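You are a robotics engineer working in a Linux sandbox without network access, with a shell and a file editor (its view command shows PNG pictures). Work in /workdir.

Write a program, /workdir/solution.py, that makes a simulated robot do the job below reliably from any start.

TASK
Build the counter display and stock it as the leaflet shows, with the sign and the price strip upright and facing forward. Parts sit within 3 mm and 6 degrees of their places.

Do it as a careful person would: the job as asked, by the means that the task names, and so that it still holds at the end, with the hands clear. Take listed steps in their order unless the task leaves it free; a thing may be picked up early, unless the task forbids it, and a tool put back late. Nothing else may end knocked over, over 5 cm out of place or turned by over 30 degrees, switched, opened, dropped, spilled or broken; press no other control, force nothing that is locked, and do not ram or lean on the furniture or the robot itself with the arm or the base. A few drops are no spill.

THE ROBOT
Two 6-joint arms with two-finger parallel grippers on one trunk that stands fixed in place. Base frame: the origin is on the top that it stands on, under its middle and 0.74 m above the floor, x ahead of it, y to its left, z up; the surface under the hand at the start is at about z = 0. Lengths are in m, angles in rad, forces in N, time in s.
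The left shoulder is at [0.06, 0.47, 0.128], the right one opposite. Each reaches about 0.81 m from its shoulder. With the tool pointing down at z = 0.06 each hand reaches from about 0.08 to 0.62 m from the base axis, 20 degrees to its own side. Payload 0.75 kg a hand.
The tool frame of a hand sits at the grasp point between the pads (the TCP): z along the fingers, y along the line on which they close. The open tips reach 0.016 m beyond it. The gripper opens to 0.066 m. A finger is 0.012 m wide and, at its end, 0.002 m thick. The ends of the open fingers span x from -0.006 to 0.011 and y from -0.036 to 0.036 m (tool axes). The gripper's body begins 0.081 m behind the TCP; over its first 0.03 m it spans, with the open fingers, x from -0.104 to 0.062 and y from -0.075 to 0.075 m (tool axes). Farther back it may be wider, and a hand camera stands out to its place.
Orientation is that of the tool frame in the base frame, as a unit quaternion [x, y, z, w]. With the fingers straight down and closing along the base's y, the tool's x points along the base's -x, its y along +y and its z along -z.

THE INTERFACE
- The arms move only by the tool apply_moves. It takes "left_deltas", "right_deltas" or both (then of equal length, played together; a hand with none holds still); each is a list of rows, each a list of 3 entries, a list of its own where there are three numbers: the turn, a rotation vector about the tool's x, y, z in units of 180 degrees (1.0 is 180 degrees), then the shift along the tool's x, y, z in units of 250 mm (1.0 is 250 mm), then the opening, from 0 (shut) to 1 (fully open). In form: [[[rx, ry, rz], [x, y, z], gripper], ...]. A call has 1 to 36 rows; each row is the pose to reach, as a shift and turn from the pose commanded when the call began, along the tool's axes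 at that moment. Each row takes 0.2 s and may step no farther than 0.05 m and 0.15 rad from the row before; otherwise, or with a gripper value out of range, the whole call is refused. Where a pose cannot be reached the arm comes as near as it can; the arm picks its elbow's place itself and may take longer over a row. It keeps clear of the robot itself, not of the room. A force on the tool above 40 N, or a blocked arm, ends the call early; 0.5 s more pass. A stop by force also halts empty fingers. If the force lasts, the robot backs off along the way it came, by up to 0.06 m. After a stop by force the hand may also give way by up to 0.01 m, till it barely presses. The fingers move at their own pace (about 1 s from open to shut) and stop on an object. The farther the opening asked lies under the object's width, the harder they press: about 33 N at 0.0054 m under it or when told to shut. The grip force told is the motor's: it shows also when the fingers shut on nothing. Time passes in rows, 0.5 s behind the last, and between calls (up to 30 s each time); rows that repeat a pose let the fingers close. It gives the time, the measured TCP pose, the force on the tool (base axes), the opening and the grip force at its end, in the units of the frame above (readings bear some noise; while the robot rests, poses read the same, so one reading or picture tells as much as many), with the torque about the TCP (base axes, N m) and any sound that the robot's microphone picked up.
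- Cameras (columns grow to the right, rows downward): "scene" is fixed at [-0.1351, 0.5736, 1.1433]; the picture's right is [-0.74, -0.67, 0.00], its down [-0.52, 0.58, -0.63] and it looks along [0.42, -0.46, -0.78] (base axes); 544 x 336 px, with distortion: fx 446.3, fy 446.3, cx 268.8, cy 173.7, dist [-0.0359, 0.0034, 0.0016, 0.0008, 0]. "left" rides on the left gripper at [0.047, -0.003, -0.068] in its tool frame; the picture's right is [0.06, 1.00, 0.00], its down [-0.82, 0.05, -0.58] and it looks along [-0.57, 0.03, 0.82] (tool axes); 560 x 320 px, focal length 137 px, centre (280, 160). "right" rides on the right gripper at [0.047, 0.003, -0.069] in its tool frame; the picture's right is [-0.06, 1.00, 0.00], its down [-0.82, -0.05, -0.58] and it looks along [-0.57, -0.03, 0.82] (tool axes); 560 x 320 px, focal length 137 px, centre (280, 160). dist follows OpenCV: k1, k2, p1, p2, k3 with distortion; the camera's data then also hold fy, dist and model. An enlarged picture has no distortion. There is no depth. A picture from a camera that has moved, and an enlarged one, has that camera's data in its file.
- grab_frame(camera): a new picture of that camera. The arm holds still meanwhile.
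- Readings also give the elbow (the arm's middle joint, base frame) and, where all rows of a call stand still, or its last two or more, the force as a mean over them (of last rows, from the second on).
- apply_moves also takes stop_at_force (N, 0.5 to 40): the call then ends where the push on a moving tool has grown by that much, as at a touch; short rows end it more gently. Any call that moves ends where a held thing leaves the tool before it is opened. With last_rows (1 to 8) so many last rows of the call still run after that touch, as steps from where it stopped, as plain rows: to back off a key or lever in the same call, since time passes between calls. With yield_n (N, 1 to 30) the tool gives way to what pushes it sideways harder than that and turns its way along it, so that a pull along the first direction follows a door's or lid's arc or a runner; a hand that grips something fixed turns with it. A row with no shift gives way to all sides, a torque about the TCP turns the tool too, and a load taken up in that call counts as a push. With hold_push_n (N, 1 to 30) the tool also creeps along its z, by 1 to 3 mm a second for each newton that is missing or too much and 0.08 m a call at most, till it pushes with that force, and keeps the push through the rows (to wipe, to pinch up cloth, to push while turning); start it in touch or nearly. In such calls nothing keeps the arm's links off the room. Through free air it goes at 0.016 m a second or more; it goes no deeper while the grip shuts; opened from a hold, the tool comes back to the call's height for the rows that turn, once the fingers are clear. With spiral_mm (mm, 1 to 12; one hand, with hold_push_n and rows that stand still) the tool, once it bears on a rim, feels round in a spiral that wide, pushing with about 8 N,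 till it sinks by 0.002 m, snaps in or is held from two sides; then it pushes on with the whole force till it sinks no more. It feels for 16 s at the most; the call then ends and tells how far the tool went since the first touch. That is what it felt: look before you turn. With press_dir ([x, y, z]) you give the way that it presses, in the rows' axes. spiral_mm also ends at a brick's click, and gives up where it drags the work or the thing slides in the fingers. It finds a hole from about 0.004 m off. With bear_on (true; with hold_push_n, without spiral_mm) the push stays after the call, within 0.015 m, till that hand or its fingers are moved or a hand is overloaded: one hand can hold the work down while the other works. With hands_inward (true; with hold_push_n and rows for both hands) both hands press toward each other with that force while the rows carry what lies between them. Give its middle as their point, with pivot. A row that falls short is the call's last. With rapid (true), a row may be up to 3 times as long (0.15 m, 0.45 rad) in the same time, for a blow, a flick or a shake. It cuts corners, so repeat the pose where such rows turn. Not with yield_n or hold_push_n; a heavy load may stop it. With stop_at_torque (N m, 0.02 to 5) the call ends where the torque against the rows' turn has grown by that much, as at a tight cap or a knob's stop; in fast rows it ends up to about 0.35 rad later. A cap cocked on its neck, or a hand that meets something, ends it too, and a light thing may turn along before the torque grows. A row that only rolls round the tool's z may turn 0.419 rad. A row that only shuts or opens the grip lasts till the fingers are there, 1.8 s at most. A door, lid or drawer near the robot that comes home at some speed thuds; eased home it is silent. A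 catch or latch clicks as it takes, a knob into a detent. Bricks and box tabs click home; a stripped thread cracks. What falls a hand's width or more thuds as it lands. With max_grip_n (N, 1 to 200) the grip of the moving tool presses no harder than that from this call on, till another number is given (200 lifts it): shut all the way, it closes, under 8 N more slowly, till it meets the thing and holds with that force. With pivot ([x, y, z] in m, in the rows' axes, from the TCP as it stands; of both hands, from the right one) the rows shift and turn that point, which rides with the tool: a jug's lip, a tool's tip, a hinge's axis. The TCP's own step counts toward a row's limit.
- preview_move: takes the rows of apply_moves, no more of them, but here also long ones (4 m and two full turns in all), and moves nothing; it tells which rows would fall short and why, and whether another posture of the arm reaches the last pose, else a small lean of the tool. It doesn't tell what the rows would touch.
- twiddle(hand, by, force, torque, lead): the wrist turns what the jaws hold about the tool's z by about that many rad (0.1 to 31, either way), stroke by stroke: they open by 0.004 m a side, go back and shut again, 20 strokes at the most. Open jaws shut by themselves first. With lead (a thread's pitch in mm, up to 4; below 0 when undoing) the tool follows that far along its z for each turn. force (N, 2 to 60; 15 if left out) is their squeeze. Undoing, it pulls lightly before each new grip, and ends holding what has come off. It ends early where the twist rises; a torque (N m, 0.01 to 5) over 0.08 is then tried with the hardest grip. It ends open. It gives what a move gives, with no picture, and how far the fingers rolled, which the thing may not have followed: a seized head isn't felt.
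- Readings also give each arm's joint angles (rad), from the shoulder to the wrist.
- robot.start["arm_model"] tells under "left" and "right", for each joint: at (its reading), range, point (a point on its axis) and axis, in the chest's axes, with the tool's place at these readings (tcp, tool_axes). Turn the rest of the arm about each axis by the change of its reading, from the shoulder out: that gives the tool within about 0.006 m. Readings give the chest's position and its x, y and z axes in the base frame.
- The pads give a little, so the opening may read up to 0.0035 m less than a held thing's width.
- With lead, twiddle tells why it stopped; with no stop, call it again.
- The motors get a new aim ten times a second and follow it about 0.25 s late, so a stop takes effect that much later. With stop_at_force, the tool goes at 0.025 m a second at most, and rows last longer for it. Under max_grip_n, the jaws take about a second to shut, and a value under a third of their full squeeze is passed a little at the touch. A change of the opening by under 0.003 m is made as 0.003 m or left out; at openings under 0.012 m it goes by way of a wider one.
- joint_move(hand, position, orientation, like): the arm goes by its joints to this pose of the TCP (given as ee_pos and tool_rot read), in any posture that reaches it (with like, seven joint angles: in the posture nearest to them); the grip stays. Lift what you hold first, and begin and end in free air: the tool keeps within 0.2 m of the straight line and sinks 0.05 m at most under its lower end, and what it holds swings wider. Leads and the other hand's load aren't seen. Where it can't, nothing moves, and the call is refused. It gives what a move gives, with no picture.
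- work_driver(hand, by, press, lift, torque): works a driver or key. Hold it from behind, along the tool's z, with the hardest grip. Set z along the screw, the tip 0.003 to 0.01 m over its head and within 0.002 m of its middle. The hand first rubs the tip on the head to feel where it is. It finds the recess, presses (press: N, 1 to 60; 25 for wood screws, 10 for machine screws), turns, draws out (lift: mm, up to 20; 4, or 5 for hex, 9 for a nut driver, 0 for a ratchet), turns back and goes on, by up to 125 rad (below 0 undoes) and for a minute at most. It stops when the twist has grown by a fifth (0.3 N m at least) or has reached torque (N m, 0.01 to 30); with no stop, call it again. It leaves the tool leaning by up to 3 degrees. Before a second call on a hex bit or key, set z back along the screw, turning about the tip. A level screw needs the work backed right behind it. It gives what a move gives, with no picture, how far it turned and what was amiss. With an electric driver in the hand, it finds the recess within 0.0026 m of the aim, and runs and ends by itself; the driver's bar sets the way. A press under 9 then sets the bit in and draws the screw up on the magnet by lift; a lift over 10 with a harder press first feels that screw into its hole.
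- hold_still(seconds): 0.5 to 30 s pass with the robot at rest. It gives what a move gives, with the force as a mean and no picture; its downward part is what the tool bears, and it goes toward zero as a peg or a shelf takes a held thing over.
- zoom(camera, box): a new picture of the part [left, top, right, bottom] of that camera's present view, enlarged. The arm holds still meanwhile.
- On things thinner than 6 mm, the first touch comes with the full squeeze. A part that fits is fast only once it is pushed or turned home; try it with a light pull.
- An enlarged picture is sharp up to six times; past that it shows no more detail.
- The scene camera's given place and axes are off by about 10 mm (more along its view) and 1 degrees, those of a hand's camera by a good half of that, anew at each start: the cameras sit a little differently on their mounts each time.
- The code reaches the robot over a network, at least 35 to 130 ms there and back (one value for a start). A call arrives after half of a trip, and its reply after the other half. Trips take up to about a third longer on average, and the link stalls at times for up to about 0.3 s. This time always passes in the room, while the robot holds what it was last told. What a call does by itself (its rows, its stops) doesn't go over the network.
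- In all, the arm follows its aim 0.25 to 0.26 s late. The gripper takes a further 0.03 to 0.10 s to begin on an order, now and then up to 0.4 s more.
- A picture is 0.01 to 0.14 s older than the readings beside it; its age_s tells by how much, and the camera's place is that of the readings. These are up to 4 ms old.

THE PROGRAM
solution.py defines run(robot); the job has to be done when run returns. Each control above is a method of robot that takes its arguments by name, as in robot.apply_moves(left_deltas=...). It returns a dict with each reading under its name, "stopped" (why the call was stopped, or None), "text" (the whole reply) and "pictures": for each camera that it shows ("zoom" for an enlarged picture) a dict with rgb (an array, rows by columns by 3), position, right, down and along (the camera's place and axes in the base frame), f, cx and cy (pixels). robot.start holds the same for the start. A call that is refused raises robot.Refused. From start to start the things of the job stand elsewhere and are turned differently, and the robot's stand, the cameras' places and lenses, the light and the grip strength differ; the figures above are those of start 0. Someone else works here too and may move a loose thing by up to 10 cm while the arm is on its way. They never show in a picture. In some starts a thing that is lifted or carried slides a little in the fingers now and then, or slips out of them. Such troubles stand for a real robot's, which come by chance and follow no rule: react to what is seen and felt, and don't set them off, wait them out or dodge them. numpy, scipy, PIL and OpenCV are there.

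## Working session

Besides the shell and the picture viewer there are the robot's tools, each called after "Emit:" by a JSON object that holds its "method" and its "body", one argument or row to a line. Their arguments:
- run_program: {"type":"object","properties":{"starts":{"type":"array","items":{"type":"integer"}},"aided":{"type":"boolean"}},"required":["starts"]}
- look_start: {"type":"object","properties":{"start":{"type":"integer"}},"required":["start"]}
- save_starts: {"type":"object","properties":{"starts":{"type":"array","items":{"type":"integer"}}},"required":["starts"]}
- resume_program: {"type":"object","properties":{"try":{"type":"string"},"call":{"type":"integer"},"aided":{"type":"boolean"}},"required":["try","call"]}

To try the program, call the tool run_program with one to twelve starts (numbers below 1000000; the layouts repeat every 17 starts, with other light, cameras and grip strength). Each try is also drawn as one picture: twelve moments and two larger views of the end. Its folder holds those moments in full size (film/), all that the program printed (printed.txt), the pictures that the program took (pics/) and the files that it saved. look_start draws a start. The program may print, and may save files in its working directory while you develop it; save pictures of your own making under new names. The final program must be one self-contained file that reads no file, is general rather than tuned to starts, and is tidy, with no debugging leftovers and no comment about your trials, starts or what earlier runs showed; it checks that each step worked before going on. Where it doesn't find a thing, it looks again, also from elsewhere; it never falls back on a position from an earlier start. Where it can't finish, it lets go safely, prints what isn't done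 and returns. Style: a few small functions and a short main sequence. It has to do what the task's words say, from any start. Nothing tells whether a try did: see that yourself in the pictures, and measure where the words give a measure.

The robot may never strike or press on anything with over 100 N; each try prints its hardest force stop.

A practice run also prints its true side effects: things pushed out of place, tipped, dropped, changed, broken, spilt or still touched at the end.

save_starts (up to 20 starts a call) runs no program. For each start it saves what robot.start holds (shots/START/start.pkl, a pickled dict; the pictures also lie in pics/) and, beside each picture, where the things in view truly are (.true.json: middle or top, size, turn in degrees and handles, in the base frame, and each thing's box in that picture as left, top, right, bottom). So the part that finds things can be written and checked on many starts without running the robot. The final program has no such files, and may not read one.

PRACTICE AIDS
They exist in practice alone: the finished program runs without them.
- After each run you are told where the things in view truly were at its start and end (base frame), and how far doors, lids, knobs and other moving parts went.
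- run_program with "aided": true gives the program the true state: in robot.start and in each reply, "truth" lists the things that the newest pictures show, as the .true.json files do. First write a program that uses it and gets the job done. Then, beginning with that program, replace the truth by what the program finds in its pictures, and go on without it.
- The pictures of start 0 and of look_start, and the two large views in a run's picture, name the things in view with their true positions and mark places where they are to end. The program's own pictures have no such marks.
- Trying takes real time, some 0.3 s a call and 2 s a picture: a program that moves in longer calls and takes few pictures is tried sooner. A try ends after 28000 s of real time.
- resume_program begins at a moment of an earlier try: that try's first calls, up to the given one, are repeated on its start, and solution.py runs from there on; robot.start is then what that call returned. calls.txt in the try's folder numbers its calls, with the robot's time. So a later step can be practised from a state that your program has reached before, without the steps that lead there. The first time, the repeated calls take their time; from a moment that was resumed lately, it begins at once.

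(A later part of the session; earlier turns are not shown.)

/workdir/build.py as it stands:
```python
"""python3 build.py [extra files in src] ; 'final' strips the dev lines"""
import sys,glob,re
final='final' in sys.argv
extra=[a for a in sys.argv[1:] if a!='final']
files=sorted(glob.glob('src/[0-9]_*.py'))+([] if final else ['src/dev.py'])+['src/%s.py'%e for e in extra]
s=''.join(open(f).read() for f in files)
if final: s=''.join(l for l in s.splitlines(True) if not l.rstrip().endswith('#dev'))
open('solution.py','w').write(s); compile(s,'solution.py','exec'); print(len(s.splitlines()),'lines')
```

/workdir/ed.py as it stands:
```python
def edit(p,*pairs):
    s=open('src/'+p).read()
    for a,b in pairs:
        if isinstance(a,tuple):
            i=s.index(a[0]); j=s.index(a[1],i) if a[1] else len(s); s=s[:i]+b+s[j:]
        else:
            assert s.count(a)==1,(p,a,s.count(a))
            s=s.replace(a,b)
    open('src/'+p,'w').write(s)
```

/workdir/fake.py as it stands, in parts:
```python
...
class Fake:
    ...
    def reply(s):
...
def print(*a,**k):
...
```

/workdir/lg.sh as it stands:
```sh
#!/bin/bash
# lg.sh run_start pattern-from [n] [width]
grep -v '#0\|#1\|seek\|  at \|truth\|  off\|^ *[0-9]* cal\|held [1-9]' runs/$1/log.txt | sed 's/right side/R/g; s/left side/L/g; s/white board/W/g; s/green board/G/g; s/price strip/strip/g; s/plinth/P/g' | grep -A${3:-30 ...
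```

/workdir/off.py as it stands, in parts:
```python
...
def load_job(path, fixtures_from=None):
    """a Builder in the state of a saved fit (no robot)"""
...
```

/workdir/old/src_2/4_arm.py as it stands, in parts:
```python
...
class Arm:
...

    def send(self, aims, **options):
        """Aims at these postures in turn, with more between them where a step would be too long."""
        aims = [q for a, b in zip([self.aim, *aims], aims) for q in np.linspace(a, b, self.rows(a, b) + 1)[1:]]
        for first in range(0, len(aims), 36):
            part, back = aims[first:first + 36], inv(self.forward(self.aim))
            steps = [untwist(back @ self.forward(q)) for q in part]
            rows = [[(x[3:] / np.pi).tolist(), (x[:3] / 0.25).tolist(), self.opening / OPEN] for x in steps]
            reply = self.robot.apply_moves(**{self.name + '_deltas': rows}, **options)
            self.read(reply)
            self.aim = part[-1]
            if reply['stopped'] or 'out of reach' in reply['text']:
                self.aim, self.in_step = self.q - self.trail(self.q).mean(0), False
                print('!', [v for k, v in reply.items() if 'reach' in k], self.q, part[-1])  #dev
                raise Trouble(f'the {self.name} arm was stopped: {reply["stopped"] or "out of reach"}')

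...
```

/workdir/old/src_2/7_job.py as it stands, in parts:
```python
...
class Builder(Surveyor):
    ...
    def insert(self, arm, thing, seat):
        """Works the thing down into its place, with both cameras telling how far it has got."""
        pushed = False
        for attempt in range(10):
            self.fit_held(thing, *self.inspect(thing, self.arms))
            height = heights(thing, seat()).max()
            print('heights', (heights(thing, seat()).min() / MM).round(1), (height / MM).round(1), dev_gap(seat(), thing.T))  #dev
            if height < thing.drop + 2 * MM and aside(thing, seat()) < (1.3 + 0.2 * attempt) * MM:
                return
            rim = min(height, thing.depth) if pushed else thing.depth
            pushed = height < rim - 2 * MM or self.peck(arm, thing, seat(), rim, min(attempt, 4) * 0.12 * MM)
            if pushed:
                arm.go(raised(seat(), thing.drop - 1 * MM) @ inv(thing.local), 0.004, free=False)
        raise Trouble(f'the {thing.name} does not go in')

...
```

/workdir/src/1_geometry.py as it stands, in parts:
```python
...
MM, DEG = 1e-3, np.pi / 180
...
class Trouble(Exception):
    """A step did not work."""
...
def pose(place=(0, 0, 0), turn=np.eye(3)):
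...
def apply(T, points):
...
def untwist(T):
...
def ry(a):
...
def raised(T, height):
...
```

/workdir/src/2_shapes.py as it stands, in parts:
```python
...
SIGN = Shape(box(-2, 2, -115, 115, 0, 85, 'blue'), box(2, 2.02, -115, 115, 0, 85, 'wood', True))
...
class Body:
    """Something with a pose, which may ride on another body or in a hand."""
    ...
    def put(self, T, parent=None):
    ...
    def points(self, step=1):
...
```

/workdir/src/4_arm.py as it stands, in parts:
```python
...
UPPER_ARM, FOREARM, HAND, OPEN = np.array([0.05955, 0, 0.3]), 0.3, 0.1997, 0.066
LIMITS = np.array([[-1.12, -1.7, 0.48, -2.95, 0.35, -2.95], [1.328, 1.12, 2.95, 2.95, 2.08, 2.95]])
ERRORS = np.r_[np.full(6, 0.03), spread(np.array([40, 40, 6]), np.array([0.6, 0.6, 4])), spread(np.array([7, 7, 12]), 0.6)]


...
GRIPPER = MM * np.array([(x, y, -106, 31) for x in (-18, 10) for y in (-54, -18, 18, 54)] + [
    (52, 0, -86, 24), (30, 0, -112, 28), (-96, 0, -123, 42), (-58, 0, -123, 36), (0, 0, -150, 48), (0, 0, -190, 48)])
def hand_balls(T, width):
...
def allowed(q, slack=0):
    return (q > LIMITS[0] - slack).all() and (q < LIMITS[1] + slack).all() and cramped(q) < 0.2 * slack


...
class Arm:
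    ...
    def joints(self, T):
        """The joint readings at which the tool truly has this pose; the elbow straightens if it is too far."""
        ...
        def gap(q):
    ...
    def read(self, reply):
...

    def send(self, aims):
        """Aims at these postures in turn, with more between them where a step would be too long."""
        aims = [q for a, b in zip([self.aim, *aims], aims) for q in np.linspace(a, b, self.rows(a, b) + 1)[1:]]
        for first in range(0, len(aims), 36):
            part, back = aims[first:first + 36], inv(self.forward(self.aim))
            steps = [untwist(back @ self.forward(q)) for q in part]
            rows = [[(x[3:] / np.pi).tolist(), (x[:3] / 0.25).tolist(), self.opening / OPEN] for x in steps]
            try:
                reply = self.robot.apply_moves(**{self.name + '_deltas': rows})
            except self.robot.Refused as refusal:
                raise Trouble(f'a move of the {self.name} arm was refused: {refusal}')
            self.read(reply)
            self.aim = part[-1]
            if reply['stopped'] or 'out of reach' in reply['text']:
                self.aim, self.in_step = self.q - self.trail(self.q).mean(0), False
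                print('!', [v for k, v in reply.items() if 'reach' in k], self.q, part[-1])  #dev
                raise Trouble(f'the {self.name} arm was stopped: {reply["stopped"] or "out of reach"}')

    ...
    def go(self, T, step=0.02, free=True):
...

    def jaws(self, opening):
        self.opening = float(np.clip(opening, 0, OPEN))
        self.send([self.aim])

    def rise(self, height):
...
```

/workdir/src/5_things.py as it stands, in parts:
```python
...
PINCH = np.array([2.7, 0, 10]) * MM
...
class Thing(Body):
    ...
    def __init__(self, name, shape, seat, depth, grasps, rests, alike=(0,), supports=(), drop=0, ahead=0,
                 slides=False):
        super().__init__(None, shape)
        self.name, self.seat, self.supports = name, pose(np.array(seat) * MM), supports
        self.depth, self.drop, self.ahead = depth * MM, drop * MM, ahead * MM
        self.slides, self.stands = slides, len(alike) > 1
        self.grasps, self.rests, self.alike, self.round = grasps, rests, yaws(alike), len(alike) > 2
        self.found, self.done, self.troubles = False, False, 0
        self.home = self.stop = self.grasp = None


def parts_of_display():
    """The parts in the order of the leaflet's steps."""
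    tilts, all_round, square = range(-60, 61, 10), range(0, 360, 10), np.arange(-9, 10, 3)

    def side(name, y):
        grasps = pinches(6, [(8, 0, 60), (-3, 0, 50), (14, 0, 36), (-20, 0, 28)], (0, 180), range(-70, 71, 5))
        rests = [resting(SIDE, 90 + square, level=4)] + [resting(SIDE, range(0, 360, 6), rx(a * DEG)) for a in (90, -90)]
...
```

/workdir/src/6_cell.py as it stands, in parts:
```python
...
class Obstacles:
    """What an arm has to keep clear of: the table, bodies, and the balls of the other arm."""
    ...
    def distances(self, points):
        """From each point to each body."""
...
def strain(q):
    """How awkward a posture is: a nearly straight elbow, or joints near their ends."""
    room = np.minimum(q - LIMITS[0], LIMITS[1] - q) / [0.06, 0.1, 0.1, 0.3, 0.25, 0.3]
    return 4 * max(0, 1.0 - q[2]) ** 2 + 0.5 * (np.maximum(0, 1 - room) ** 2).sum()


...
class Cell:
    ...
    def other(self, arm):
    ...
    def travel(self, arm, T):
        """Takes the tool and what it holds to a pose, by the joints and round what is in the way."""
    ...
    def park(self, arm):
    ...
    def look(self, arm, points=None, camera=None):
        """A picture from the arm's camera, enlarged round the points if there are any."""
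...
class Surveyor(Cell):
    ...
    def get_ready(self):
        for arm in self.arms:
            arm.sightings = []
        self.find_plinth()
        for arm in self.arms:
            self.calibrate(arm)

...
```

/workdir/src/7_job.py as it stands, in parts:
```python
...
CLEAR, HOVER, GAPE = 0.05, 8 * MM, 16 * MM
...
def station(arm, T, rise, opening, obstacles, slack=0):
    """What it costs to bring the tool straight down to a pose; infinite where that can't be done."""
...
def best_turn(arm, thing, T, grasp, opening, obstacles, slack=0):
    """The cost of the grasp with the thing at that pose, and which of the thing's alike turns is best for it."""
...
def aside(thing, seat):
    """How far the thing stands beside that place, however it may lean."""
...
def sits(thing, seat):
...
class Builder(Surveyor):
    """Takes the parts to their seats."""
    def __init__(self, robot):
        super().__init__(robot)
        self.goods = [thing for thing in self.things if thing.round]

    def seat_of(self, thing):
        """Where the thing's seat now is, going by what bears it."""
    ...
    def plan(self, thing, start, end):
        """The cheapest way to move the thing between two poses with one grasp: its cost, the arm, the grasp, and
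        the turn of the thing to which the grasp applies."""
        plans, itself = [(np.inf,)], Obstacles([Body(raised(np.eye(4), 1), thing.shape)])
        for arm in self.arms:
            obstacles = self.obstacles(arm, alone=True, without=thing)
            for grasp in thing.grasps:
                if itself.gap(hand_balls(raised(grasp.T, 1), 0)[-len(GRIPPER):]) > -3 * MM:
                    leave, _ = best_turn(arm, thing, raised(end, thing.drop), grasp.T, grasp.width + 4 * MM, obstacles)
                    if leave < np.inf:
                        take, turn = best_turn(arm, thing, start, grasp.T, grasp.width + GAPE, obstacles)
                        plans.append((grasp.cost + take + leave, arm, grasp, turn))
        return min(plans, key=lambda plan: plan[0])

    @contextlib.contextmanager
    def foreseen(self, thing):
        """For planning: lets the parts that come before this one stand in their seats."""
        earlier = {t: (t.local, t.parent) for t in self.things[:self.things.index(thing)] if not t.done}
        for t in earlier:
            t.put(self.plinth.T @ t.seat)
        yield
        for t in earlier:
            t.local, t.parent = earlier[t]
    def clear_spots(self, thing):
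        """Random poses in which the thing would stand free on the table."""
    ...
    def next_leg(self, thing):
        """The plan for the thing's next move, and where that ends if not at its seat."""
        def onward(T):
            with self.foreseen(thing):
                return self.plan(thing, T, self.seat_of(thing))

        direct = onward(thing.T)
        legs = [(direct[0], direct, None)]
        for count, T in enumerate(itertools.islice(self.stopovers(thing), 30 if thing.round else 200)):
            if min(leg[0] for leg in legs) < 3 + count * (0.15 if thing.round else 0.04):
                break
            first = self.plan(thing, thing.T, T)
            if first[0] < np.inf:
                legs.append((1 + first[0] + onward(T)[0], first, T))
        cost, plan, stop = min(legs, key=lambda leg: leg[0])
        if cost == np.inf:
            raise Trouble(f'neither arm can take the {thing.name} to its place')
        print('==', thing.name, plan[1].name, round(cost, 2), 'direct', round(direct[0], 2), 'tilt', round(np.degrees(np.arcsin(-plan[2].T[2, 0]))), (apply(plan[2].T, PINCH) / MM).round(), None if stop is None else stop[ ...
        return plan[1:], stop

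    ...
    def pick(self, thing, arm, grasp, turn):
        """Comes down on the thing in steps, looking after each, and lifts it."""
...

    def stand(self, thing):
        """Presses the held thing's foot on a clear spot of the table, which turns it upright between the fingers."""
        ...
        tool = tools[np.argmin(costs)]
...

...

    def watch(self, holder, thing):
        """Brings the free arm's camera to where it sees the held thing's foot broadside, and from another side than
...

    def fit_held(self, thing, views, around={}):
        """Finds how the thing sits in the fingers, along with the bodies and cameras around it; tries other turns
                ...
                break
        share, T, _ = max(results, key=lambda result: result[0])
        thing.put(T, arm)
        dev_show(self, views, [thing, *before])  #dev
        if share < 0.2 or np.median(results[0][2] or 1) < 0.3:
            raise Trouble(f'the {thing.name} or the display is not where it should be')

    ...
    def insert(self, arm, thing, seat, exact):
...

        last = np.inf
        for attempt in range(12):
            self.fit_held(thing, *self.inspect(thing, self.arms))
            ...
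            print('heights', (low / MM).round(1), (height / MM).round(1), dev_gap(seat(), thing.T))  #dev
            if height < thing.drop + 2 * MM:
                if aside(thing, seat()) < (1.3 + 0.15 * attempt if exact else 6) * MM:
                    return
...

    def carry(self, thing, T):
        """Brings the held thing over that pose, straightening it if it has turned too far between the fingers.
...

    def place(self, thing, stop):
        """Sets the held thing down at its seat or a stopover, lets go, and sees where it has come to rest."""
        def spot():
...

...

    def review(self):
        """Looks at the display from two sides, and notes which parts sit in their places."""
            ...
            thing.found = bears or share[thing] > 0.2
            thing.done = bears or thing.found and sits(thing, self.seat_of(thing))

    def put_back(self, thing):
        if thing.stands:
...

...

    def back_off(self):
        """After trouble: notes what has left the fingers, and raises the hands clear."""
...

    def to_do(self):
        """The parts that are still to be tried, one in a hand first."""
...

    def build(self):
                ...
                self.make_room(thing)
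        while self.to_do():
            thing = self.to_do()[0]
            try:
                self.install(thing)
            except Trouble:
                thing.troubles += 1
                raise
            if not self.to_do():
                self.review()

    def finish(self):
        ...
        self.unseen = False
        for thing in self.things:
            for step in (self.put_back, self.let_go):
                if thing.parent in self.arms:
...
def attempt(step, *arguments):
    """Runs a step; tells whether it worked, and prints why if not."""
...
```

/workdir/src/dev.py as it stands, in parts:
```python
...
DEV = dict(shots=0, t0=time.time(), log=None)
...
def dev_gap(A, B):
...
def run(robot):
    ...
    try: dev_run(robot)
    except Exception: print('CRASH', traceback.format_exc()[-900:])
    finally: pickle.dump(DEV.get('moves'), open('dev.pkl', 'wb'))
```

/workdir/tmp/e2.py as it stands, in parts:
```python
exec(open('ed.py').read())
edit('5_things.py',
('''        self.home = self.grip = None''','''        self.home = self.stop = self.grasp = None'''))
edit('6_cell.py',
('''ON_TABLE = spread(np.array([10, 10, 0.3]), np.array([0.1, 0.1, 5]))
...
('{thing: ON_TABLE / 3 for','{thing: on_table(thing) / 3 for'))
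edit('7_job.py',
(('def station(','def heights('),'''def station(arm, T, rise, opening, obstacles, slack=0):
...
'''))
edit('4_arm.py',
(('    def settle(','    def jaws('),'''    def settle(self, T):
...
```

```bash
cd /workdir && grep -B22 "^ 303 grip" runs/020_start26/log.txt | cut -c1-120; ./lg.sh 020_start30 "== L" 100 125 | grep -v "held 0" | head -56; grep -B22 "Trouble: the orange" runs/020_start30/log.txt | cut -c1-220
```

```text
 234   at red jar (array([ 0.065, -0.329,  0.017]), 'up 1.00')
 234   at orange jar (array([ 0.117, -0.064,  0.017]), 'up 1.00')
 234   at teal jar (array([ 0.062, -0.245,  0.017]), 'up 1.00')
 234   at purple jar (array([0.129, 0.063, 0.016]), 'up 1.00')
 234   leaflet [ 0.172 -0.299]
 242 == purple jar left 2.76 direct 2.76 tilt 50 [ 0.  0. 25.] None
 252 == teal jar right 0.29 direct 0.29 tilt -40 [ 0.  0. 25.] None
 280 == orange jar right 1.3 direct 3.74 tilt -10 [ 0.  0. 25.] [ 0.41  -0.463  0.   ]
 298 pick look 0.75 [0.5 -0.4 -0.1 | 0.0 -0.0 0.0]
 298       #001pick
 300 pick look 0.42 [0.2 -0.0 0.0 | -0.0 -0.0 -0.0]
 300 pick look 0.02 [12.6 0.2 -0.0 | 0.0 0.0 0.0]
 300 pick look 0.04 [-12.2 -0.1 0.0 | 0.0 -0.0 -0.0]
 300 pick look 0.02 [1.5 7.6 -0.0 | -0.0 -0.0 0.0]
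 300 pick look 0.03 [1.1 -7.0 0.0 | -0.0 -0.0 -0.0]
 300       #002pick
 302 pick look 0.47 [-0.1 -0.1 -0.0 | -0.0 -0.0 -0.0]
 302 pick look 0.01 [13.3 0.3 -0.0 | -0.0 -0.0 0.0]
 302 pick look 0.11 [-1.2 -0.1 0.0 | 0.0 0.0 -0.0]
 302 pick look 0.03 [1.3 8.5 0.0 | -0.0 -0.0 -0.0]
 303 pick look 0.05 [1.2 -4.5 -0.0 | 0.0 -0.0 0.0]
 303       #003pick
 303 grip 0.035 [0.8 0.7 1.8 | 0.3 0.2 -0.0]
 433 == L left 0.0 direct 0.0 tilt 0 [ 8.  0. 60.] None
 453 pick look 0.87 [-1.2 0.2 0.0 | -0.0 -0.0 -0.4]
 454 pick look 0.95 [-0.2 -0.1 0.1 | -0.0 -0.0 0.0]
 456 pick look 0.8 [0.4 0.0 -0.1 | 0.0 0.0 0.2]
 458 grip 0.005 [0.2 -0.1 0.3 | -0.0 0.0 0.0]
 478 heights 13.4 22.3 [-4.1 0.8 17.9 | -0.1 5.7 0.4]
 482 peck [0.3 0.6 1.7 | 0.0 -0.2 -0.2] [-0.2 -1.5 -1.5 | -0.2 -0.1 -0.1]
 486 peck [-0.4 0.2 2.7 | -0.0 0.1 0.2] [1.0 -0.1 -2.2 | -0.2 -0.1 0.0]
 490 heights 1.5 2.8 [-0.1 -0.8 2.2 | 0.2 0.9 -0.1]
 496 heights 1.2 2.3 [-0.1 -0.9 1.8 | 0.0 0.7 -0.1]
 501 peck [0.5 -0.8 1.0 | 0.1 0.2 -0.2] [0.5 -0.7 -0.3 | -0.2 -0.1 -0.2]
 506 peck [0.5 -0.7 5.7 | -0.2 -0.1 -0.1] [0.2 0.1 -0.7 | -0.0 0.0 -0.1]
 509 peck [1.3 -0.6 4.1 | -0.3 -0.1 0.2] [0.9 -0.3 -0.5 | -0.1 0.0 -0.1]
 511 heights 1.2 2.3 [-0.2 -0.3 1.8 | -0.1 0.7 -0.0]
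 514 peck [1.6 -1.3 0.1 | -0.2 0.1 -0.2] [1.3 -0.9 0.1 | -0.6 -0.2 -0.1]
 517 peck [1.4 -0.6 4.6 | -0.3 -0.1 -0.0] [0.7 0.0 -0.5 | -0.2 -0.1 -0.1]
 521 peck [1.1 -0.8 5.1 | -0.5 -0.3 -0.1] [0.9 -0.4 -1.0 | -0.3 -0.2 -0.1]
 523 heights 1.2 2.5 [-1.2 -0.0 1.8 | 0.1 0.8 -0.1]
 530 peck [-0.0 -0.1 5.4 | -0.1 0.0 0.2] [-0.0 0.5 -0.6 | 0.2 -0.2 -0.2]
 536 peck [-0.7 -0.2 5.4 | -0.2 -0.2 -0.0] [-0.5 -0.1 -0.8 | -0.0 -0.0 0.3]
 541 peck [0.1 -0.5 6.2 | -0.4 -0.0 -0.1] [0.4 0.2 -0.7 | 0.2 -0.2 -0.1]
 544 heights 1.2 2.4 [-0.2 -0.0 1.8 | -0.2 0.7 -0.1]
 549 peck [-0.0 -0.3 5.5 | -0.1 0.2 0.1] [0.4 0.4 -0.7 | 0.0 -0.2 0.3]
 552 peck [0.2 0.5 -0.1 | 0.1 0.2 0.2] [0.5 -0.3 -0.9 | 0.0 -0.1 -0.4]
 555 peck [0.6 -0.3 5.5 | -0.3 -0.1 0.2] [0.5 0.1 -1.0 | -0.0 -0.3 0.1]
 558 heights 1.2 2.5 [-0.7 -0.2 1.9 | -0.3 0.8 0.0]
 563 peck [-1.3 1.1 2.9 | 0.2 -0.0 -0.1] [0.3 0.2 -0.8 | -0.1 -0.2 0.0]
 566 peck [0.6 0.1 1.6 | 0.3 0.0 0.0] [0.5 -0.1 -1.0 | 0.1 -0.1 -0.0]
 570 peck [0.5 -0.3 5.2 | -0.3 0.0 -0.1] [0.1 -0.1 -0.8 | -0.2 0.1 -0.0]
 574 heights 1.2 2.5 [-0.6 -0.1 1.9 | -0.1 0.8 0.0]
 578 peck [0.3 -0.4 4.2 | -0.3 -0.2 -0.0] [-0.1 0.4 -0.6 | -0.3 -0.1 -0.1]
 582 peck [-0.8 0.7 4.4 | -0.0 -0.1 -0.0] [-0.7 0.3 -0.7 | -0.0 -0.3 0.0]
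 585 peck [-0.4 -0.3 2.7 | 0.0 0.2 -0.0] [0.3 0.1 -0.6 | -0.1 0.0 0.5]
 588 heights 1.2 2.4 [-0.1 -0.3 1.8 | -0.1 0.8 0.4]
 593 peck [0.5 -1.2 2.1 | -0.3 0.1 0.0] [1.0 0.1 -0.5 | -0.1 -0.3 0.0]
 597 peck [0.9 0.0 4.1 | -0.2 -0.0 -0.1] [1.6 -0.3 -0.6 | -0.1 -0.2 0.3]
 599 peck [0.4 0.2 4.3 | -0.1 0.1 0.2] [0.5 0.3 -0.4 | -0.0 -0.3 0.1]
 602 heights 1.0 2.2 [-1.3 -0.0 1.6 | -0.4 0.7 0.0]
 606 peck [0.2 -0.8 4.8 | -0.2 -0.1 -0.1] [0.2 0.6 -0.7 | -0.2 -0.1 -0.0]
 608 peck [-0.3 0.5 -0.1 | 0.1 0.1 -0.0] [-0.0 -0.9 -0.8 | -0.2 -0.1 -0.2]
 612 peck [1.0 -1.0 5.0 | -0.1 -0.4 -0.3] [-0.7 -1.8 -1.0 | -0.1 -0.0 -0.0]
 614 heights 1.1 2.4 [-1.3 -0.6 1.7 | 1.1 0.8 -0.1]
 618 peck [-0.0 0.6 4.2 | 0.1 0.0 0.2] [0.6 0.7 -0.8 | -0.1 -0.1 -0.2]
 621 peck [-0.1 0.1 3.7 | 0.1 0.1 0.2] [0.2 -0.8 -0.9 | -0.1 -0.2 -0.0]
 625 peck [-0.3 -0.4 2.5 | 0.2 0.1 0.1] [-0.0 -0.8 -1.0 | -0.1 -0.2 0.2]
 628 heights 1.1 2.3 [-1.1 -0.4 1.7 | 0.4 0.7 0.2]
 632 peck [0.4 0.6 3.4 | -0.1 0.0 -0.1] [0.8 -0.4 -0.9 | -0.2 -0.1 -0.1]
 635 peck [-0.3 0.2 2.3 | 0.0 0.2 -0.3] [0.1 -0.6 -0.6 | -0.2 -0.0 -0.3]
 638 peck [-0.6 1.5 3.0 | 0.0 -0.0 -0.0] [-0.1 -0.2 -0.8 | -0.4 -0.2 -0.0]
 638 Trouble: the L does not go in
 713   leaflet [ 0.177 -0.318]
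 733 heights 20.8 25.3 [-2.5 -0.8 23.1 | -0.5 2.9 0.3]
 736 peck [0.8 -0.6 2.3 | 0.1 -0.1 0.1] [-0.1 -0.2 -2.9 | -0.1 -0.1 0.0]
 739 heights -0.0 0.1 [0.6 -0.5 0.0 | -0.5 0.1 -0.0]
 745 left 0.84 [0.5 -0.0 0.6 | 0.1 0.1 -0.5]
 746 == W right 0.01 direct 0.01 tilt 0 [ 0.  0. 10.] None
1437       #115fit
1443 == orange jar left 0.69 direct 0.69 tilt -30 [ 0.  0. 25.] None
1457 pick look 0.98 [0.2 -0.1 0.2 | 0.0 0.0 -0.0]
1457       #116pick
1458 pick look 0.98 [0.2 0.0 -0.1 | -0.0 -0.0 0.0]
1458       #117pick
1459 pick look 0.98 [-0.1 -0.0 -0.1 | -0.0 -0.0 0.0]
1459       #118pick
1460 grip 0.0351 [1.2 -2.2 -0.6 | 0.5 -0.0 0.3]
1462   held 0 [0.9 0.7 -3.4 | -0.2 0.3 0.0] orange jar 0.06 
1462   held 1 [-3.6 0.6 -3.8 | -0.2 8.8 0.1] orange jar 0.09 
1462   held 2 [6.6 0.3 -3.1 | -0.1 -9.9 -0.0] orange jar 0.10 
1462   held 3 [-9.2 -0.1 0.5 | 0.0 16.0 0.0] orange jar 0.05 
1462   held 4 [2.6 -0.1 0.0 | -0.0 -11.1 -0.0] orange jar 0.05 
1463   held 5 [-15.2 -1.2 2.9 | 0.3 30.1 -0.1] orange jar 0.07 
1463   held 6 [1.6 -0.2 -0.7 | -0.0 -12.0 0.0] orange jar 0.03 
1463   held 7 [1.4 -0.1 -10.0 | 0.1 0.2 -0.0] orange jar 0.10 
1463   held 8 [-12.3 0.4 -0.1 | -0.1 -0.2 0.0] orange jar 0.07 
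1463   held 9 [11.6 0.5 -0.2 | -0.2 0.4 -0.0] orange jar 0.08 
1463   held 10 [-27.1 -0.1 0.9 | 0.0 -2.3 -0.0] orange jar 0.04 
1463   held 11 [25.4 0.0 0.0 | -0.0 0.7 -0.0] orange jar 0.04 
1463       #119fit
1463 Trouble: the orange jar or the display is not where it should be
```

```bash
cd /workdir && grep -A3 "^ 544 heights" runs/020_start30/log.txt | head -1; grep -B3 "^ 544 heights" runs/020_start30/log.txt | cut -c1-200;  grep -A22 "Trouble: the orange" runs/020_start30/log.txt | grep -i "orange" | cut -c1-220; N=$(grep -B1 "^ 544 heights" runs/020_start30/log.txt | head -1 | grep -o '#[0-9]*' | tr -d '#'); python3 - 020_start 30:$N 30:119 26:002 < show.py
```

```text
 544 heights 1.2 2.4 [-0.2 -0.0 1.8 | -0.2 0.7 -0.1]
 541 peck [0.1 -0.5 6.2 | -0.4 -0.0 -0.1] [0.4 0.2 -0.7 | 0.2 -0.2 -0.1]
 544   held 0 [-0.8 -0.2 0.1 | -0.3 0.9 0.0] left side 0.77  plinth 0.78 [-0.1 0.0 -0.0 | 0.0 -0.0 0.1] right side 0.91 
 544       #027fit
 544 heights 1.2 2.4 [-0.2 -0.0 1.8 | -0.2 0.7 -0.1]
1463 Trouble: the orange jar or the display is not where it should be
1468    truth orange balm jar [0.46, 0.021, 0.017] 9.0 0 [0.0, 0.034]
1524    seek orange jar 0.24 0.79 [0.46  0.036 0.   ]
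1527   at orange jar (array([0.142, 0.04 , 0.016]), 'up 1.00')
```

View /workdir/tmp/show.jpg

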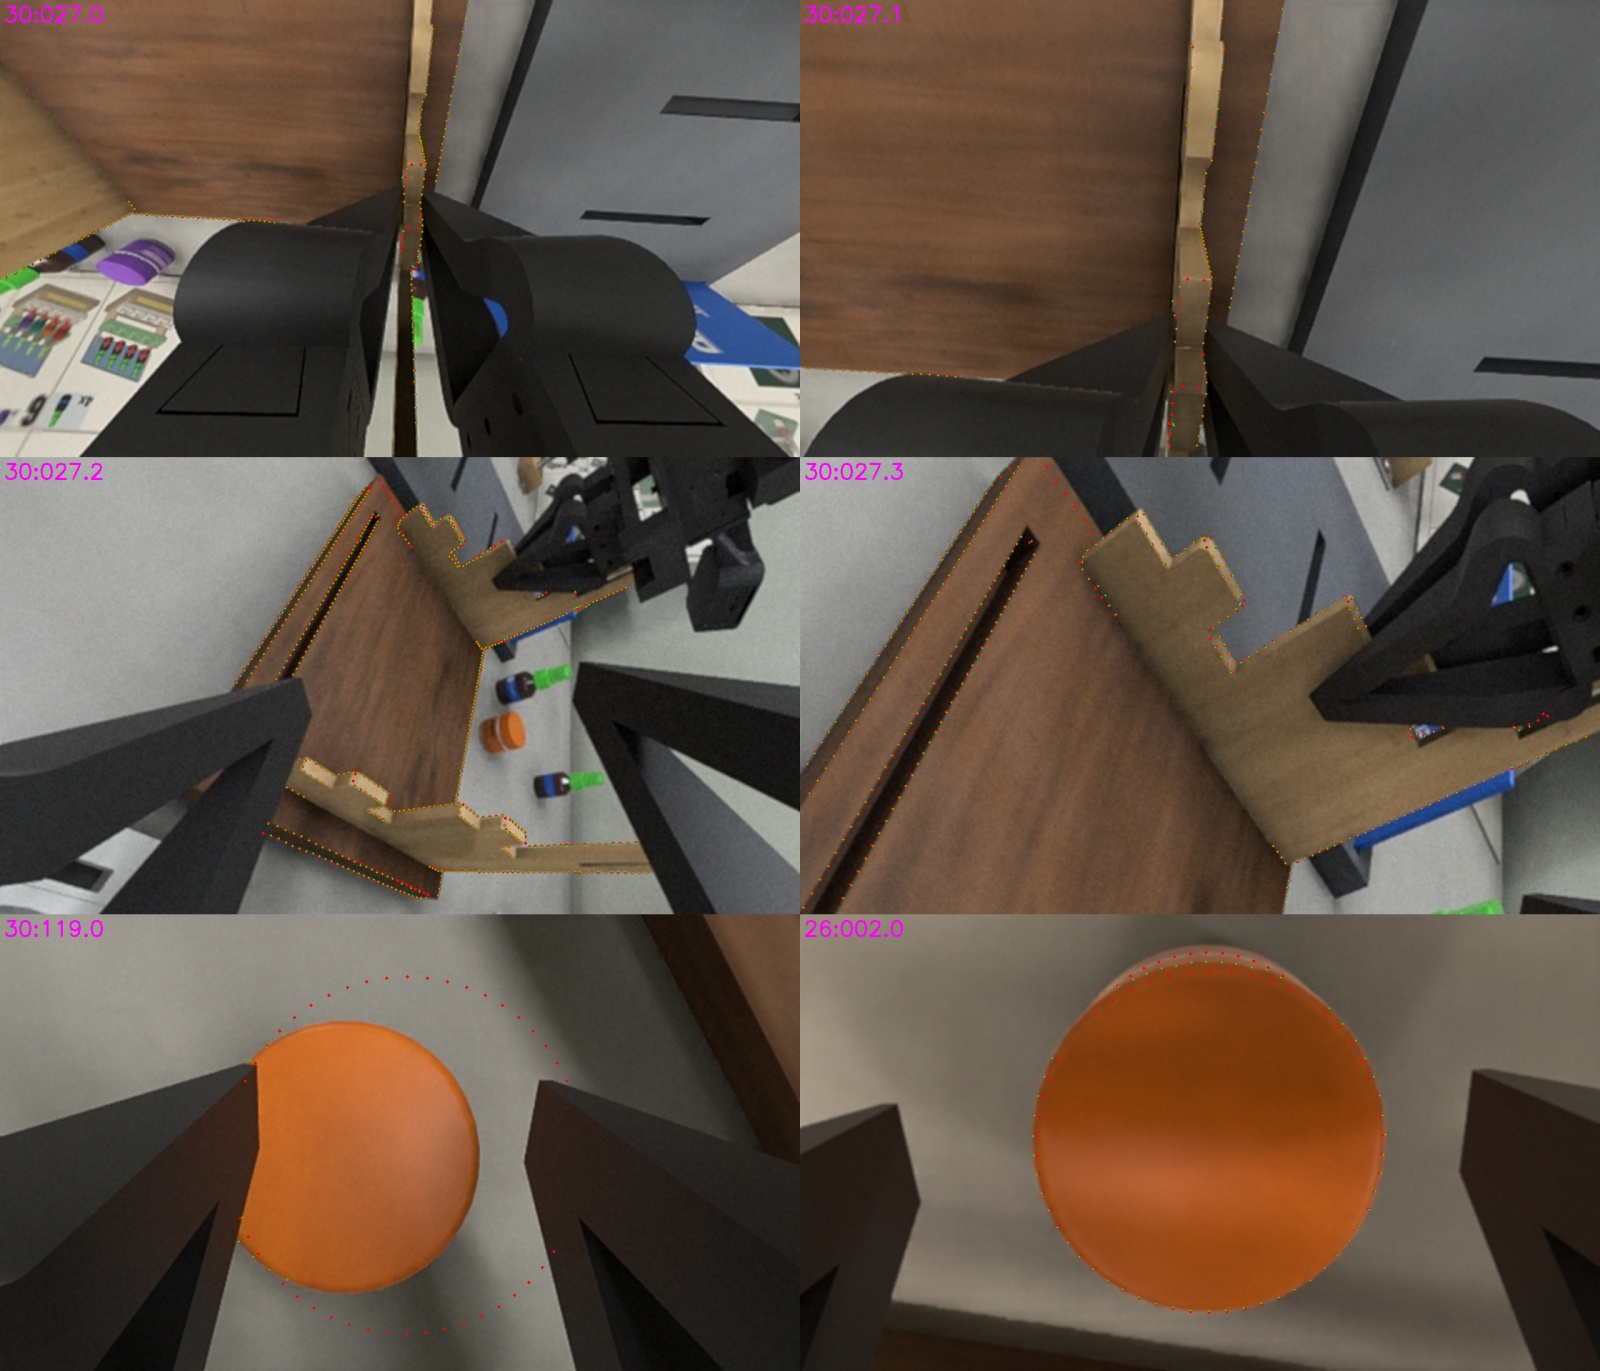

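```bash
cd /workdir && cat > tmp/e3.py <<'E'
exec(open('ed.py').read())
edit('4_arm.py',
('''[1.328, 1.12, 2.95, 2.95, 2.08, 2.95]])
''','''[1.328, 1.12, 2.95, 2.95, 2.08, 2.95]])
STOPS = np.r_[1.335, np.full(5, np.pi)]
'''),
('(q < LIMITS[1] + slack).all()','(q < np.minimum(LIMITS[1] + slack, STOPS)).all()'),
('def send(self, aims):','def send(self, aims, **options):'),
('''"""
        aims = [q for a, b in zip([self.aim, *aims]''','''"""
        aims = np.minimum(aims, STOPS)
        aims = [q for a, b in zip([self.aim, *aims]'''),
('''_deltas': rows})''','''_deltas': rows}, **options)'''),
('''    def jaws(self, opening):
        self.opening = float(np.clip(opening, 0, OPEN))
        self.send([self.aim])''','''    def jaws(self, opening, force=200):
        self.opening = float(np.clip(opening, 0, OPEN))
        self.send([self.aim], max_grip_n=force)'''),
('''            self.read(reply)
            self.aim = part[-1]''','''            self.read(reply)
            DEV['force'] = reply.get(self.name + '_gripper_force')  #dev
            self.aim = part[-1]'''))
edit('6_cell.py',
('''+ 0.5 * (np.maximum(0, 1 - room) ** 2).sum()''','''+ np.maximum(0, 1 - room) ** 2 @ [1.5, 0.5, 0.5, 0.5, 0.5, 0.5]'''))
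edit('7_job.py',
(('''        plans, itself = [(np.inf,)]''','''    @contextlib.contextmanager'''),'''        best, itself = (np.inf,), Obstacles([Body(raised(np.eye(4), 1), thing.shape)])
        around = {arm: self.obstacles(arm, alone=True, without=thing) for arm in self.arms}
        for grasp, arm in itertools.product(thing.grasps, self.arms):
            if grasp.cost < best[0] and itself.gap(hand_balls(raised(grasp.T, 1), 0)[-len(GRIPPER):]) > -3 * MM:
                leave, _ = best_turn(arm, thing, raised(end, thing.drop), grasp.T, grasp.width + 4 * MM, around[arm])
                if grasp.cost + leave < best[0]:
                    take, turn = best_turn(arm, thing, start, grasp.T, grasp.width + GAPE, around[arm])
                    best = min(best, (grasp.cost + take + leave, arm, grasp, turn), key=lambda plan: plan[0])
        return best

'''),
('< 3 + count * (0.15 if thing.round else 0.04):','< (1.4 + 0.1 * count if thing.round else 3 + 0.04 * count):'),
(('    def stand(self','    def watch('),'''    def spot_for(self, thing, grasp):
        """A handy clear spot of the table for the held thing, with the tool at that pose in the thing's axes."""
        arm, obstacles = thing.parent, self.obstacles(thing.parent, alone=True)
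        spots = list(itertools.islice(self.clear_spots(thing), 800))
        costs = [station(arm, T @ grasp, CLEAR, OPEN, obstacles) + 0.2 * norm(arm.joints(T @ grasp) - arm.q) for T in spots]
        if min(costs, default=np.inf) == np.inf:
            raise Trouble(f'there is no room to stand the {thing.name} on the table')
        return spots[np.argmin(costs)]

    def straighten(self, thing):
        """Turns a held plate back between the fingers: rocks it on to its foot on the table, under a light grip."""
        arm = thing.parent
        meant = pose(apply(inv(thing.local), PINCH), thing.grasp.T[:3, :3]) @ pose(-PINCH)
        tool = self.spot_for(thing, meant) @ meant
        now, then = (apply(tool @ T, thing.shape.points) for T in (thing.local, inv(meant)))
        touch = pose((then - now)[now[:, 2].argmin()]) @ tool
        print('stand', thing.name, tool[:3, 3], dev_gap(inv(meant), thing.local))  #dev
        self.travel(arm, raised(touch, 0.025))
        arm.go(raised(touch, -2 * MM), 0.004, free=False)
        arm.jaws(0, force=5)
        arm.go(raised(tool, -4 * MM), 0.003, free=False)
        print('stood', dev_gap(tool @ inv(meant), arm.T @ inv(meant)), DEV['force'], arm.width)  #dev
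        arm.jaws(0)
        thing.put(arm.T @ inv(meant), arm)
        arm.rise(CLEAR)

    def set_down(self, thing, T=None):
        """Stands the held thing on the table, at that pose or at any clear spot, and lets go."""
        arm = thing.parent
        T = self.spot_for(thing, inv(thing.local)) if T is None else T
        self.park(self.other(arm))
        self.travel(arm, raised(T, 0.035) @ inv(thing.local))
        with contextlib.suppress(Trouble):
            self.fit_held(thing, [self.look(arm, thing.points(5))])
        arm.go(raised(T, 0.012) @ inv(thing.local), 0.008)
        arm.go(raised(T, -4 * MM) @ inv(thing.local), 0.004, free=False)
        print('set down', dev_gap(T, thing.T))  #dev
        arm.jaws(thing.grasp.width + GAPE)
        thing.put(pose((thing.T - T)[:3, 3] * [1, 1, 0]) @ T)
        arm.rise(CLEAR)

'''),
('''        share, T, _ = max(results, key=lambda result: result[0])
        thing.put(T, arm)
''','''        share, T, _ = max(results, key=lambda result: result[0])
        thing.put(T if share > 0.2 else start[0] @ start[1], arm)
'''),
('if share < 0.2 or np.median','if share <= 0.2 or np.median'),
('for attempt in range(12):','for attempt in range(10):'),
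('''            if height < thing.drop + 2 * MM:
''','''            if height < thing.drop + min(2 + 0.25 * attempt, 3.5) * MM:
'''),
(('    def carry(','    def place('),'''    def turn_for(self, thing, T):
        """The best of the alike turns in which the held thing can be let down to that pose, if there is one."""
        cost, turn = best_turn(thing.parent, thing, raised(T, thing.drop), inv(thing.local), thing.grasp.width,
                               self.obstacles(thing.parent, alone=True), slack=0.015)
        return turn if cost < np.inf else None

    def carry(self, thing, T):
        """Brings the held thing over that pose, minding how it turns between the fingers; gives its alike turn."""
        arm, front = thing.parent, pose(self.plinth.T[:3, 0] * -thing.ahead)
        self.park(self.other(arm))
        for _ in range(4):
            held, turn = thing.local, self.turn_for(thing, T)
            if turn is not None:
                self.travel(arm, front @ front @ raised(T @ turn, thing.depth + 0.025) @ inv(held))
            elif thing.stands:
                break
            else:
                self.straighten(thing)
            self.fit_held(thing, [self.look(arm, thing.points(5))])
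            if turn is not None and norm(untwist(inv(held) @ thing.local)[3:]) < 5 * DEG:
                arm.go(front @ raised(T @ turn, thing.depth + HOVER) @ inv(thing.local), 0.008)
                return turn
        raise Trouble(f'the {thing.name} can not be put in as it is held')

'''),
('''"""Sets the held thing down at its seat or a stopover, lets go''','''"""Puts the held thing in its seat or in another slot, lets go'''),
(('    def put_back(','    def back_off('),'''    def deliver(self, thing, stop):
        """Takes the held thing to that stopover, or to its seat if there is none."""
        if stop is not None and thing.stands:
            turn = self.turn_for(thing, stop)
            self.set_down(thing, None if turn is None else stop @ turn)
        else:
            self.place(thing, stop)

    def install(self, thing):
        """Brings the thing to its seat, by way of another place where one grasp will not do. If it is still in the
        hand after trouble, it is tried again or put back, in turns."""
        if thing.found and thing.parent not in self.arms and aside(thing, self.seat_of(thing)) < 0.015:
            self.review()
        for _ in range(4):
            if thing.done:
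                return
            if not thing.found:
                raise Trouble(f'the {thing.name} has not been found')
            if thing.parent in self.arms:
                self.deliver(thing, thing.stop if thing.troubles % 2 else thing.home)
            else:
                plan, thing.stop = self.next_leg(thing)
                self.pick(thing, *plan)
                self.deliver(thing, thing.stop)
            thing.done = sits(thing, self.seat_of(thing))
        if not thing.done:
            raise Trouble(f'the {thing.name} does not come to sit right')

    def make_room(self, thing):
        """Sets a jar or spray aside now if it would be hard to get at once the display stands."""
        try:
            plan, stop = self.next_leg(thing)
        except Trouble:
            return
        if stop is not None:
            self.pick(thing, *plan)
            self.deliver(thing, stop)

'''),
(('    def to_do(','''        while self.to_do():'''),'''    def held(self):
        return [thing for thing in self.things if thing.parent in self.arms]

    def to_do(self):
        """The parts that are still to be tried; only the one in a hand, if there is one."""
        return [thing for thing in self.held() or self.things
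                if not thing.done and thing.troubles < 6 and all(support.done for support in thing.supports)]

    def build(self):
        for thing in self.held():
            if thing.stands:
                self.set_down(thing)
        for thing in self.things[::-1]:
            if thing.round and thing.found and thing.troubles < 3 and not (self.sign.done or self.held()):
                with thing.blamed():
                    self.make_room(thing)
'''),
('''            try:
                self.install(thing)
            except Trouble:
                thing.troubles += 1
                raise
''','''            with thing.blamed():
                self.install(thing)
'''),
('''        self.goods = [thing for thing in self.things if thing.round]
''','''        self.sign = next(thing for thing in self.things if thing.shape is SIGN)
'''),
(('''        for thing in self.things:
            for step in''','''        for arm in self.arms:
            attempt(self.park'''),'''        for thing in self.held():
            attempt(self.deliver, thing, thing.home)
        for thing in self.held():
            attempt(self.set_down, thing)
'''))
edit('5_things.py',
('''        self.home = self.stop = self.grasp = None
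''','''        self.home = self.stop = self.grasp = None

    @contextlib.contextmanager
    def blamed(self):
        """Counts a failure of the enclosed steps as one of this thing's troubles."""
        self.troubles += 1
        yield
        self.troubles -= 1
'''),
('self.grasps, self.rests, self.alike, self.round = grasps, rests,','self.grasps = sorted(grasps, key=lambda grasp: grasp.cost)\n        self.rests, self.alike, self.round = rests,'))
E
python3 - < tmp/e3.py && python3 build.py && sed -n '/def install/,$p' src/7_job.py
```

```text
1521 lines
    def install(self, thing):
        """Brings the thing to its seat, by way of another place where one grasp will not do. If it is still in the
        hand after trouble, it is tried again or put back, in turns."""
        if thing.found and thing.parent not in self.arms and aside(thing, self.seat_of(thing)) < 0.015:
            self.review()
        for _ in range(4):
            if thing.done:
                return
            if not thing.found:
                raise Trouble(f'the {thing.name} has not been found')
            if thing.parent in self.arms:
                self.deliver(thing, thing.stop if thing.troubles % 2 else thing.home)
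            else:
                plan, thing.stop = self.next_leg(thing)
                self.pick(thing, *plan)
                self.deliver(thing, thing.stop)
            thing.done = sits(thing, self.seat_of(thing))
        if not thing.done:
            raise Trouble(f'the {thing.name} does not come to sit right')

    def make_room(self, thing):
        """Sets a jar or spray aside now if it would be hard to get at once the display stands."""
        try:
            plan, stop = self.next_leg(thing)
        except Trouble:
            return
        if stop is not None:
            self.pick(thing, *plan)
            self.deliver(thing, stop)

    def back_off(self):
        """After trouble: notes what has left the fingers, and raises the hands clear."""
        reply = self.robot.hold_still(seconds=1)
        for arm in self.arms:
            arm.read(reply)
            for thing in self.held_by(arm):
                if arm.width < (thing.grasp.width - 1.2 * MM) / 2:
                    thing.put(None)
                    thing.found = False
            if not self.held_by(arm):
                arm.jaws(arm.width + 8 * MM)
            if arm.T[2, 3] < 0.23:
                arm.rise(0.06)
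            if not self.held_by(arm):
                arm.jaws(OPEN)

    def held(self):
        return [thing for thing in self.things if thing.parent in self.arms]

    def to_do(self):
        """The parts that are still to be tried; only the one in a hand, if there is one."""
        return [thing for thing in self.held() or self.things
                if not thing.done and thing.troubles < 6 and all(support.done for support in thing.supports)]

    def build(self):
        for thing in self.held():
            if thing.stands:
                self.set_down(thing)
        for thing in self.things[::-1]:
            if thing.round and thing.found and thing.troubles < 3 and not (self.sign.done or self.held()):
                with thing.blamed():
                    self.make_room(thing)
        while self.to_do():
            thing = self.to_do()[0]
            with thing.blamed():
                self.install(thing)
            if not self.to_do():
                self.review()

    def finish(self):
        """Puts back what a hand still holds, and takes the hands away."""
        self.unseen = False
        for thing in self.held():
            attempt(self.deliver, thing, thing.home)
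        for thing in self.held():
            attempt(self.set_down, thing)
        for arm in self.arms:
            attempt(self.park, arm)


def attempt(step, *arguments):
    """Runs a step; tells whether it worked, and prints why if not."""
    try:
        step(*arguments)
        return True
    except Exception as trouble:
        print('Trouble:', trouble)
        if not isinstance(trouble, Trouble): print('CRASH', traceback.format_exc()[-900:])  #dev
        return False


def run(robot):
    job = Builder(robot)
    if any(attempt(job.get_ready) for _ in range(3)):
        for _ in range(20):
            if attempt(job.survey) and attempt(job.build):
                break
            attempt(job.back_off)
            dev_trouble(job)  #dev
        job.finish()
    for thing in job.things:
        if not thing.done:
            print(f'Not done: the {thing.name} is not in its place.')
```

```bash
cd /workdir && cat > tmp/e4.py <<'E'
exec(open('ed.py').read())
edit('5_things.py',('''        self.troubles += 1
        yield
        self.troubles -= 1
''','''        try:
            yield
        except Exception:
            self.troubles += 1
            raise
'''))
edit('7_job.py',('''            thing.done = bears or thing.found and sits(thing, self.seat_of(thing))
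''','''            thing.done = bears or thing.found and sits(thing, self.seat_of(thing))
            thing.troubles += not thing.done
'''))
E
python3 - < tmp/e4.py
cat > src/exp_stand.py <<'E'


_pick0 = Builder.pick
def exp_pick(self, thing, arm, grasp, turn):
    _pick0(self, thing, arm, grasp, turn)
    if DEV['exp'] and not thing.stands and thing not in DEV.setdefault('tested', []):
        DEV['tested'].append(thing)
        tilt = 20 * DEG * (1 if grasp.T[2, 0] < 0 else -1)
        for g in (grasp._replace(T=grasp.T @ pose(PINCH) @ pose(turn=ry(tilt)) @ pose(-PINCH)), grasp):
            thing.grasp = g
            try:
                self.straighten(thing); self.fit_held(thing, [self.look(arm, thing.points(5))])
                print('EXP after', dev_gap(inv(g.T), thing.local))
            finally: thing.grasp = grasp
Builder.pick = exp_pick
_run0 = run
def run(robot):
    DEV['exp'] = np.allclose(robot.start['left_ee_pos'][:2], (0.3756, 0.1846), atol=3e-4)
    _run0(robot)
E
python3 build.py exp_stand
cat > tmp/map1.py <<'E'
import sys
exec(open('off.py').read())
def print(*a,**k): pass
run,idx=sys.argv[1],int(sys.argv[2])
f=sorted(glob.glob('runs/%s/*review.pkl'%run))[-1]
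job=load_job(f); t=job.things[idx]
for o in job.things[idx:]: o.put(None); o.done=False
if len(sys.argv)>3: exec(sys.argv[3])
ob=job.obstacles(job.arms[0],alone=True,without=t)
builtins.print(t.name,'plinth',job.plinth.T[:2,3])
def take(T):
    best=np.inf
    for g in t.grasps:
        for arm in job.arms:
            if g.cost<best and best>1: best=min(best,g.cost+best_turn(arm,t,T,g.T,g.width+GAPE,ob)[0])
    return best
for x in np.arange(0.68,-0.07,-0.03):
    row=''
    for y in np.arange(0.25,-0.62,-0.03):
        T=pose((x,y,0))
        if ob.distances(apply(T,t.shape.points[::9])).min()<0.004: row+='#'; continue
        c=take(T); row+='X' if c==np.inf else '.' if c<=1 else str(min(9,int(c)))
    builtins.print('%5.2f'%x,' '.join(row),flush=True)
E
(timeout 560 python3 - 020_start4 10 < tmp/map1.py > tmp/m_a.txt &) ; timeout 560 python3 - 020_start28 10 < tmp/map1.py; sleep 5; cat tmp/m_a.txt
```

```text
1543 lines
red jar plinth [0.34  0.099]
 0.68 . . . . . 1 2 # # # # # # # # # # # # # # # X X X # # # #
 0.65 . . . . . . 1 # # # # # # # # # # # # # # # X X X # # # #
 0.62 . . . . . . . # # # # # # # # # # # # # # # X X X # # # #
 0.59 . . . . . . . # # # # # # # # # # # # # # # # X X # # # #
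 0.56 . . . . . . . # # # # # # # # # # # # # # # # X 1 # # # #
 0.53 . . . . . . . # # # # # # # # # # # # # # # # 1 . # # # #
 0.50 # . . . . . . # # # # # # # # # # # # # # # # . . . # # #
 0.47 # . . . . . 1 # # # # # # . . . . . . . . . . . . . # # #
 0.44 # . . . 1 2 3 # # # . . . . . . . . . . . . . . . . # # #
 0.41 # # # # # # # # # # . . . . . . . . . . . . . . . . # # #
 0.38 # # # # # # # # # # . . . . . . . . . . . . . . . . # # #
 0.35 # # # # # # # # # # . . . . . . . . . . . . . . . . # # #
 0.32 # # # # # # # # # # . . . . . . . . . . . . . . . . # # #
 0.29 # # # # # # # # # # # . . . . . . . . . . . . . . . # # #
 0.26 # # # # # # # # # # # . . . . . . . . . . . . . 1 X # # #
 0.23 # . . . . . . . . . . . . . . . . . . . . . # # # # # # #
 0.20 # . . . . . . . . . . . . . . . . . . . . # # # # # # # #
 0.17 . . . . . . . . . . . . . . . . . . . . # # # # # # # # #
 0.14 . . . . . . . . . . . . . . . . . . . . # # # # # # # # X
 0.11 . . . . . . . . . . . . . . . . . . . X # # # # # # # # X
 0.08 . . . . . . . # # # # . . . . . . . . X # # # # # # # # X
 0.05 . . . . . . # # # # # . . . . . . . . 1 # # # # # # # # X
 0.02 . . . . . 1 # # # # # # . . . . . . . 2 X # # # # # # X X
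-0.01 . . . . 1 X # # # # # X 1 1 1 . 1 1 1 X X X X # # X X X X
-0.04 1 1 2 X X X X # # # # X X X X X X X X X X X X X X X X X X
red jar plinth [ 0.392 -0.082]
 0.68 . . . . . . . . 1 X X X X X X # # # # # # # # # # # # # #
 0.65 . . . . . . . . . 1 1 3 X X X # # # # # # # # # # # # # #
 0.62 . . . . . . . . . . 1 2 X X X # # # # # # # # # # # # # #
 0.59 . . . . . . . . . . 1 . X X X # # # # # # # # # # # # # #
 0.56 # # # # # # # . . . 3 1 1 1 1 # # # # # # # # # # # # # #
 0.53 # # # # # # # . . 1 3 1 1 X 1 . # # # # # # # # # # # # #
 0.50 # # # # # # # . 1 2 X X 2 X X 1 . . . . . . . . . . . . .
 0.47 # # # # # # # # # # # # # # # # . . . . . . . . . . . . .
 0.44 # # # # # # # # # # # # # # # # . . . . . . . . . . . . .
 0.41 # # # # # # # # # # # # # # # # . . . . . . . . . . . . .
 0.38 # # # # # # # # # # # # # # # # . . . . . . . . . . . . .
 0.35 # # # # # # # # # # # # # # # # . . . . . . . . . . . . .
 0.32 # # # # # # # # # # # # # # # # . . . . . . . . . . . . .
 0.29 # # # # # # # . . . . . . . . . . . . . . . . . . . . . .
 0.26 # # # # # # # . . . . . . . . . . . . . . . . . . . . . .
 0.23 . . . . . . . . . . . . . . . . . . . . . . . . . . . . .
 0.20 . . . . . . . . . . . . . . . . . . . . . . . # # # # . .
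 0.17 . . . . . . . . . . . . . . . . . . . . . . # # # # # # X
 0.14 . . . . . . . . . . . . . . . . . . . . . # # # # # # # #
 0.11 . . . . . . . . # # # . . . . . . . . . . # # # # # # # #
 0.08 . . . . . . . # # # # # . . . . . . . . X # # # # # # # #
 0.05 . . . . . . # # # # # # . . . . . . . 1 X # # # # # # # #
 0.02 . . . . . 1 # # # # # # 1 . . . . . . X X # # # # # # # #
-0.01 1 1 1 2 X X X # # # # # X 2 1 . 1 1 1 X X X # # # # # # X
-0.04 X X X X X X X X # # X X X X X X X X X X X X X X # # # X X
```

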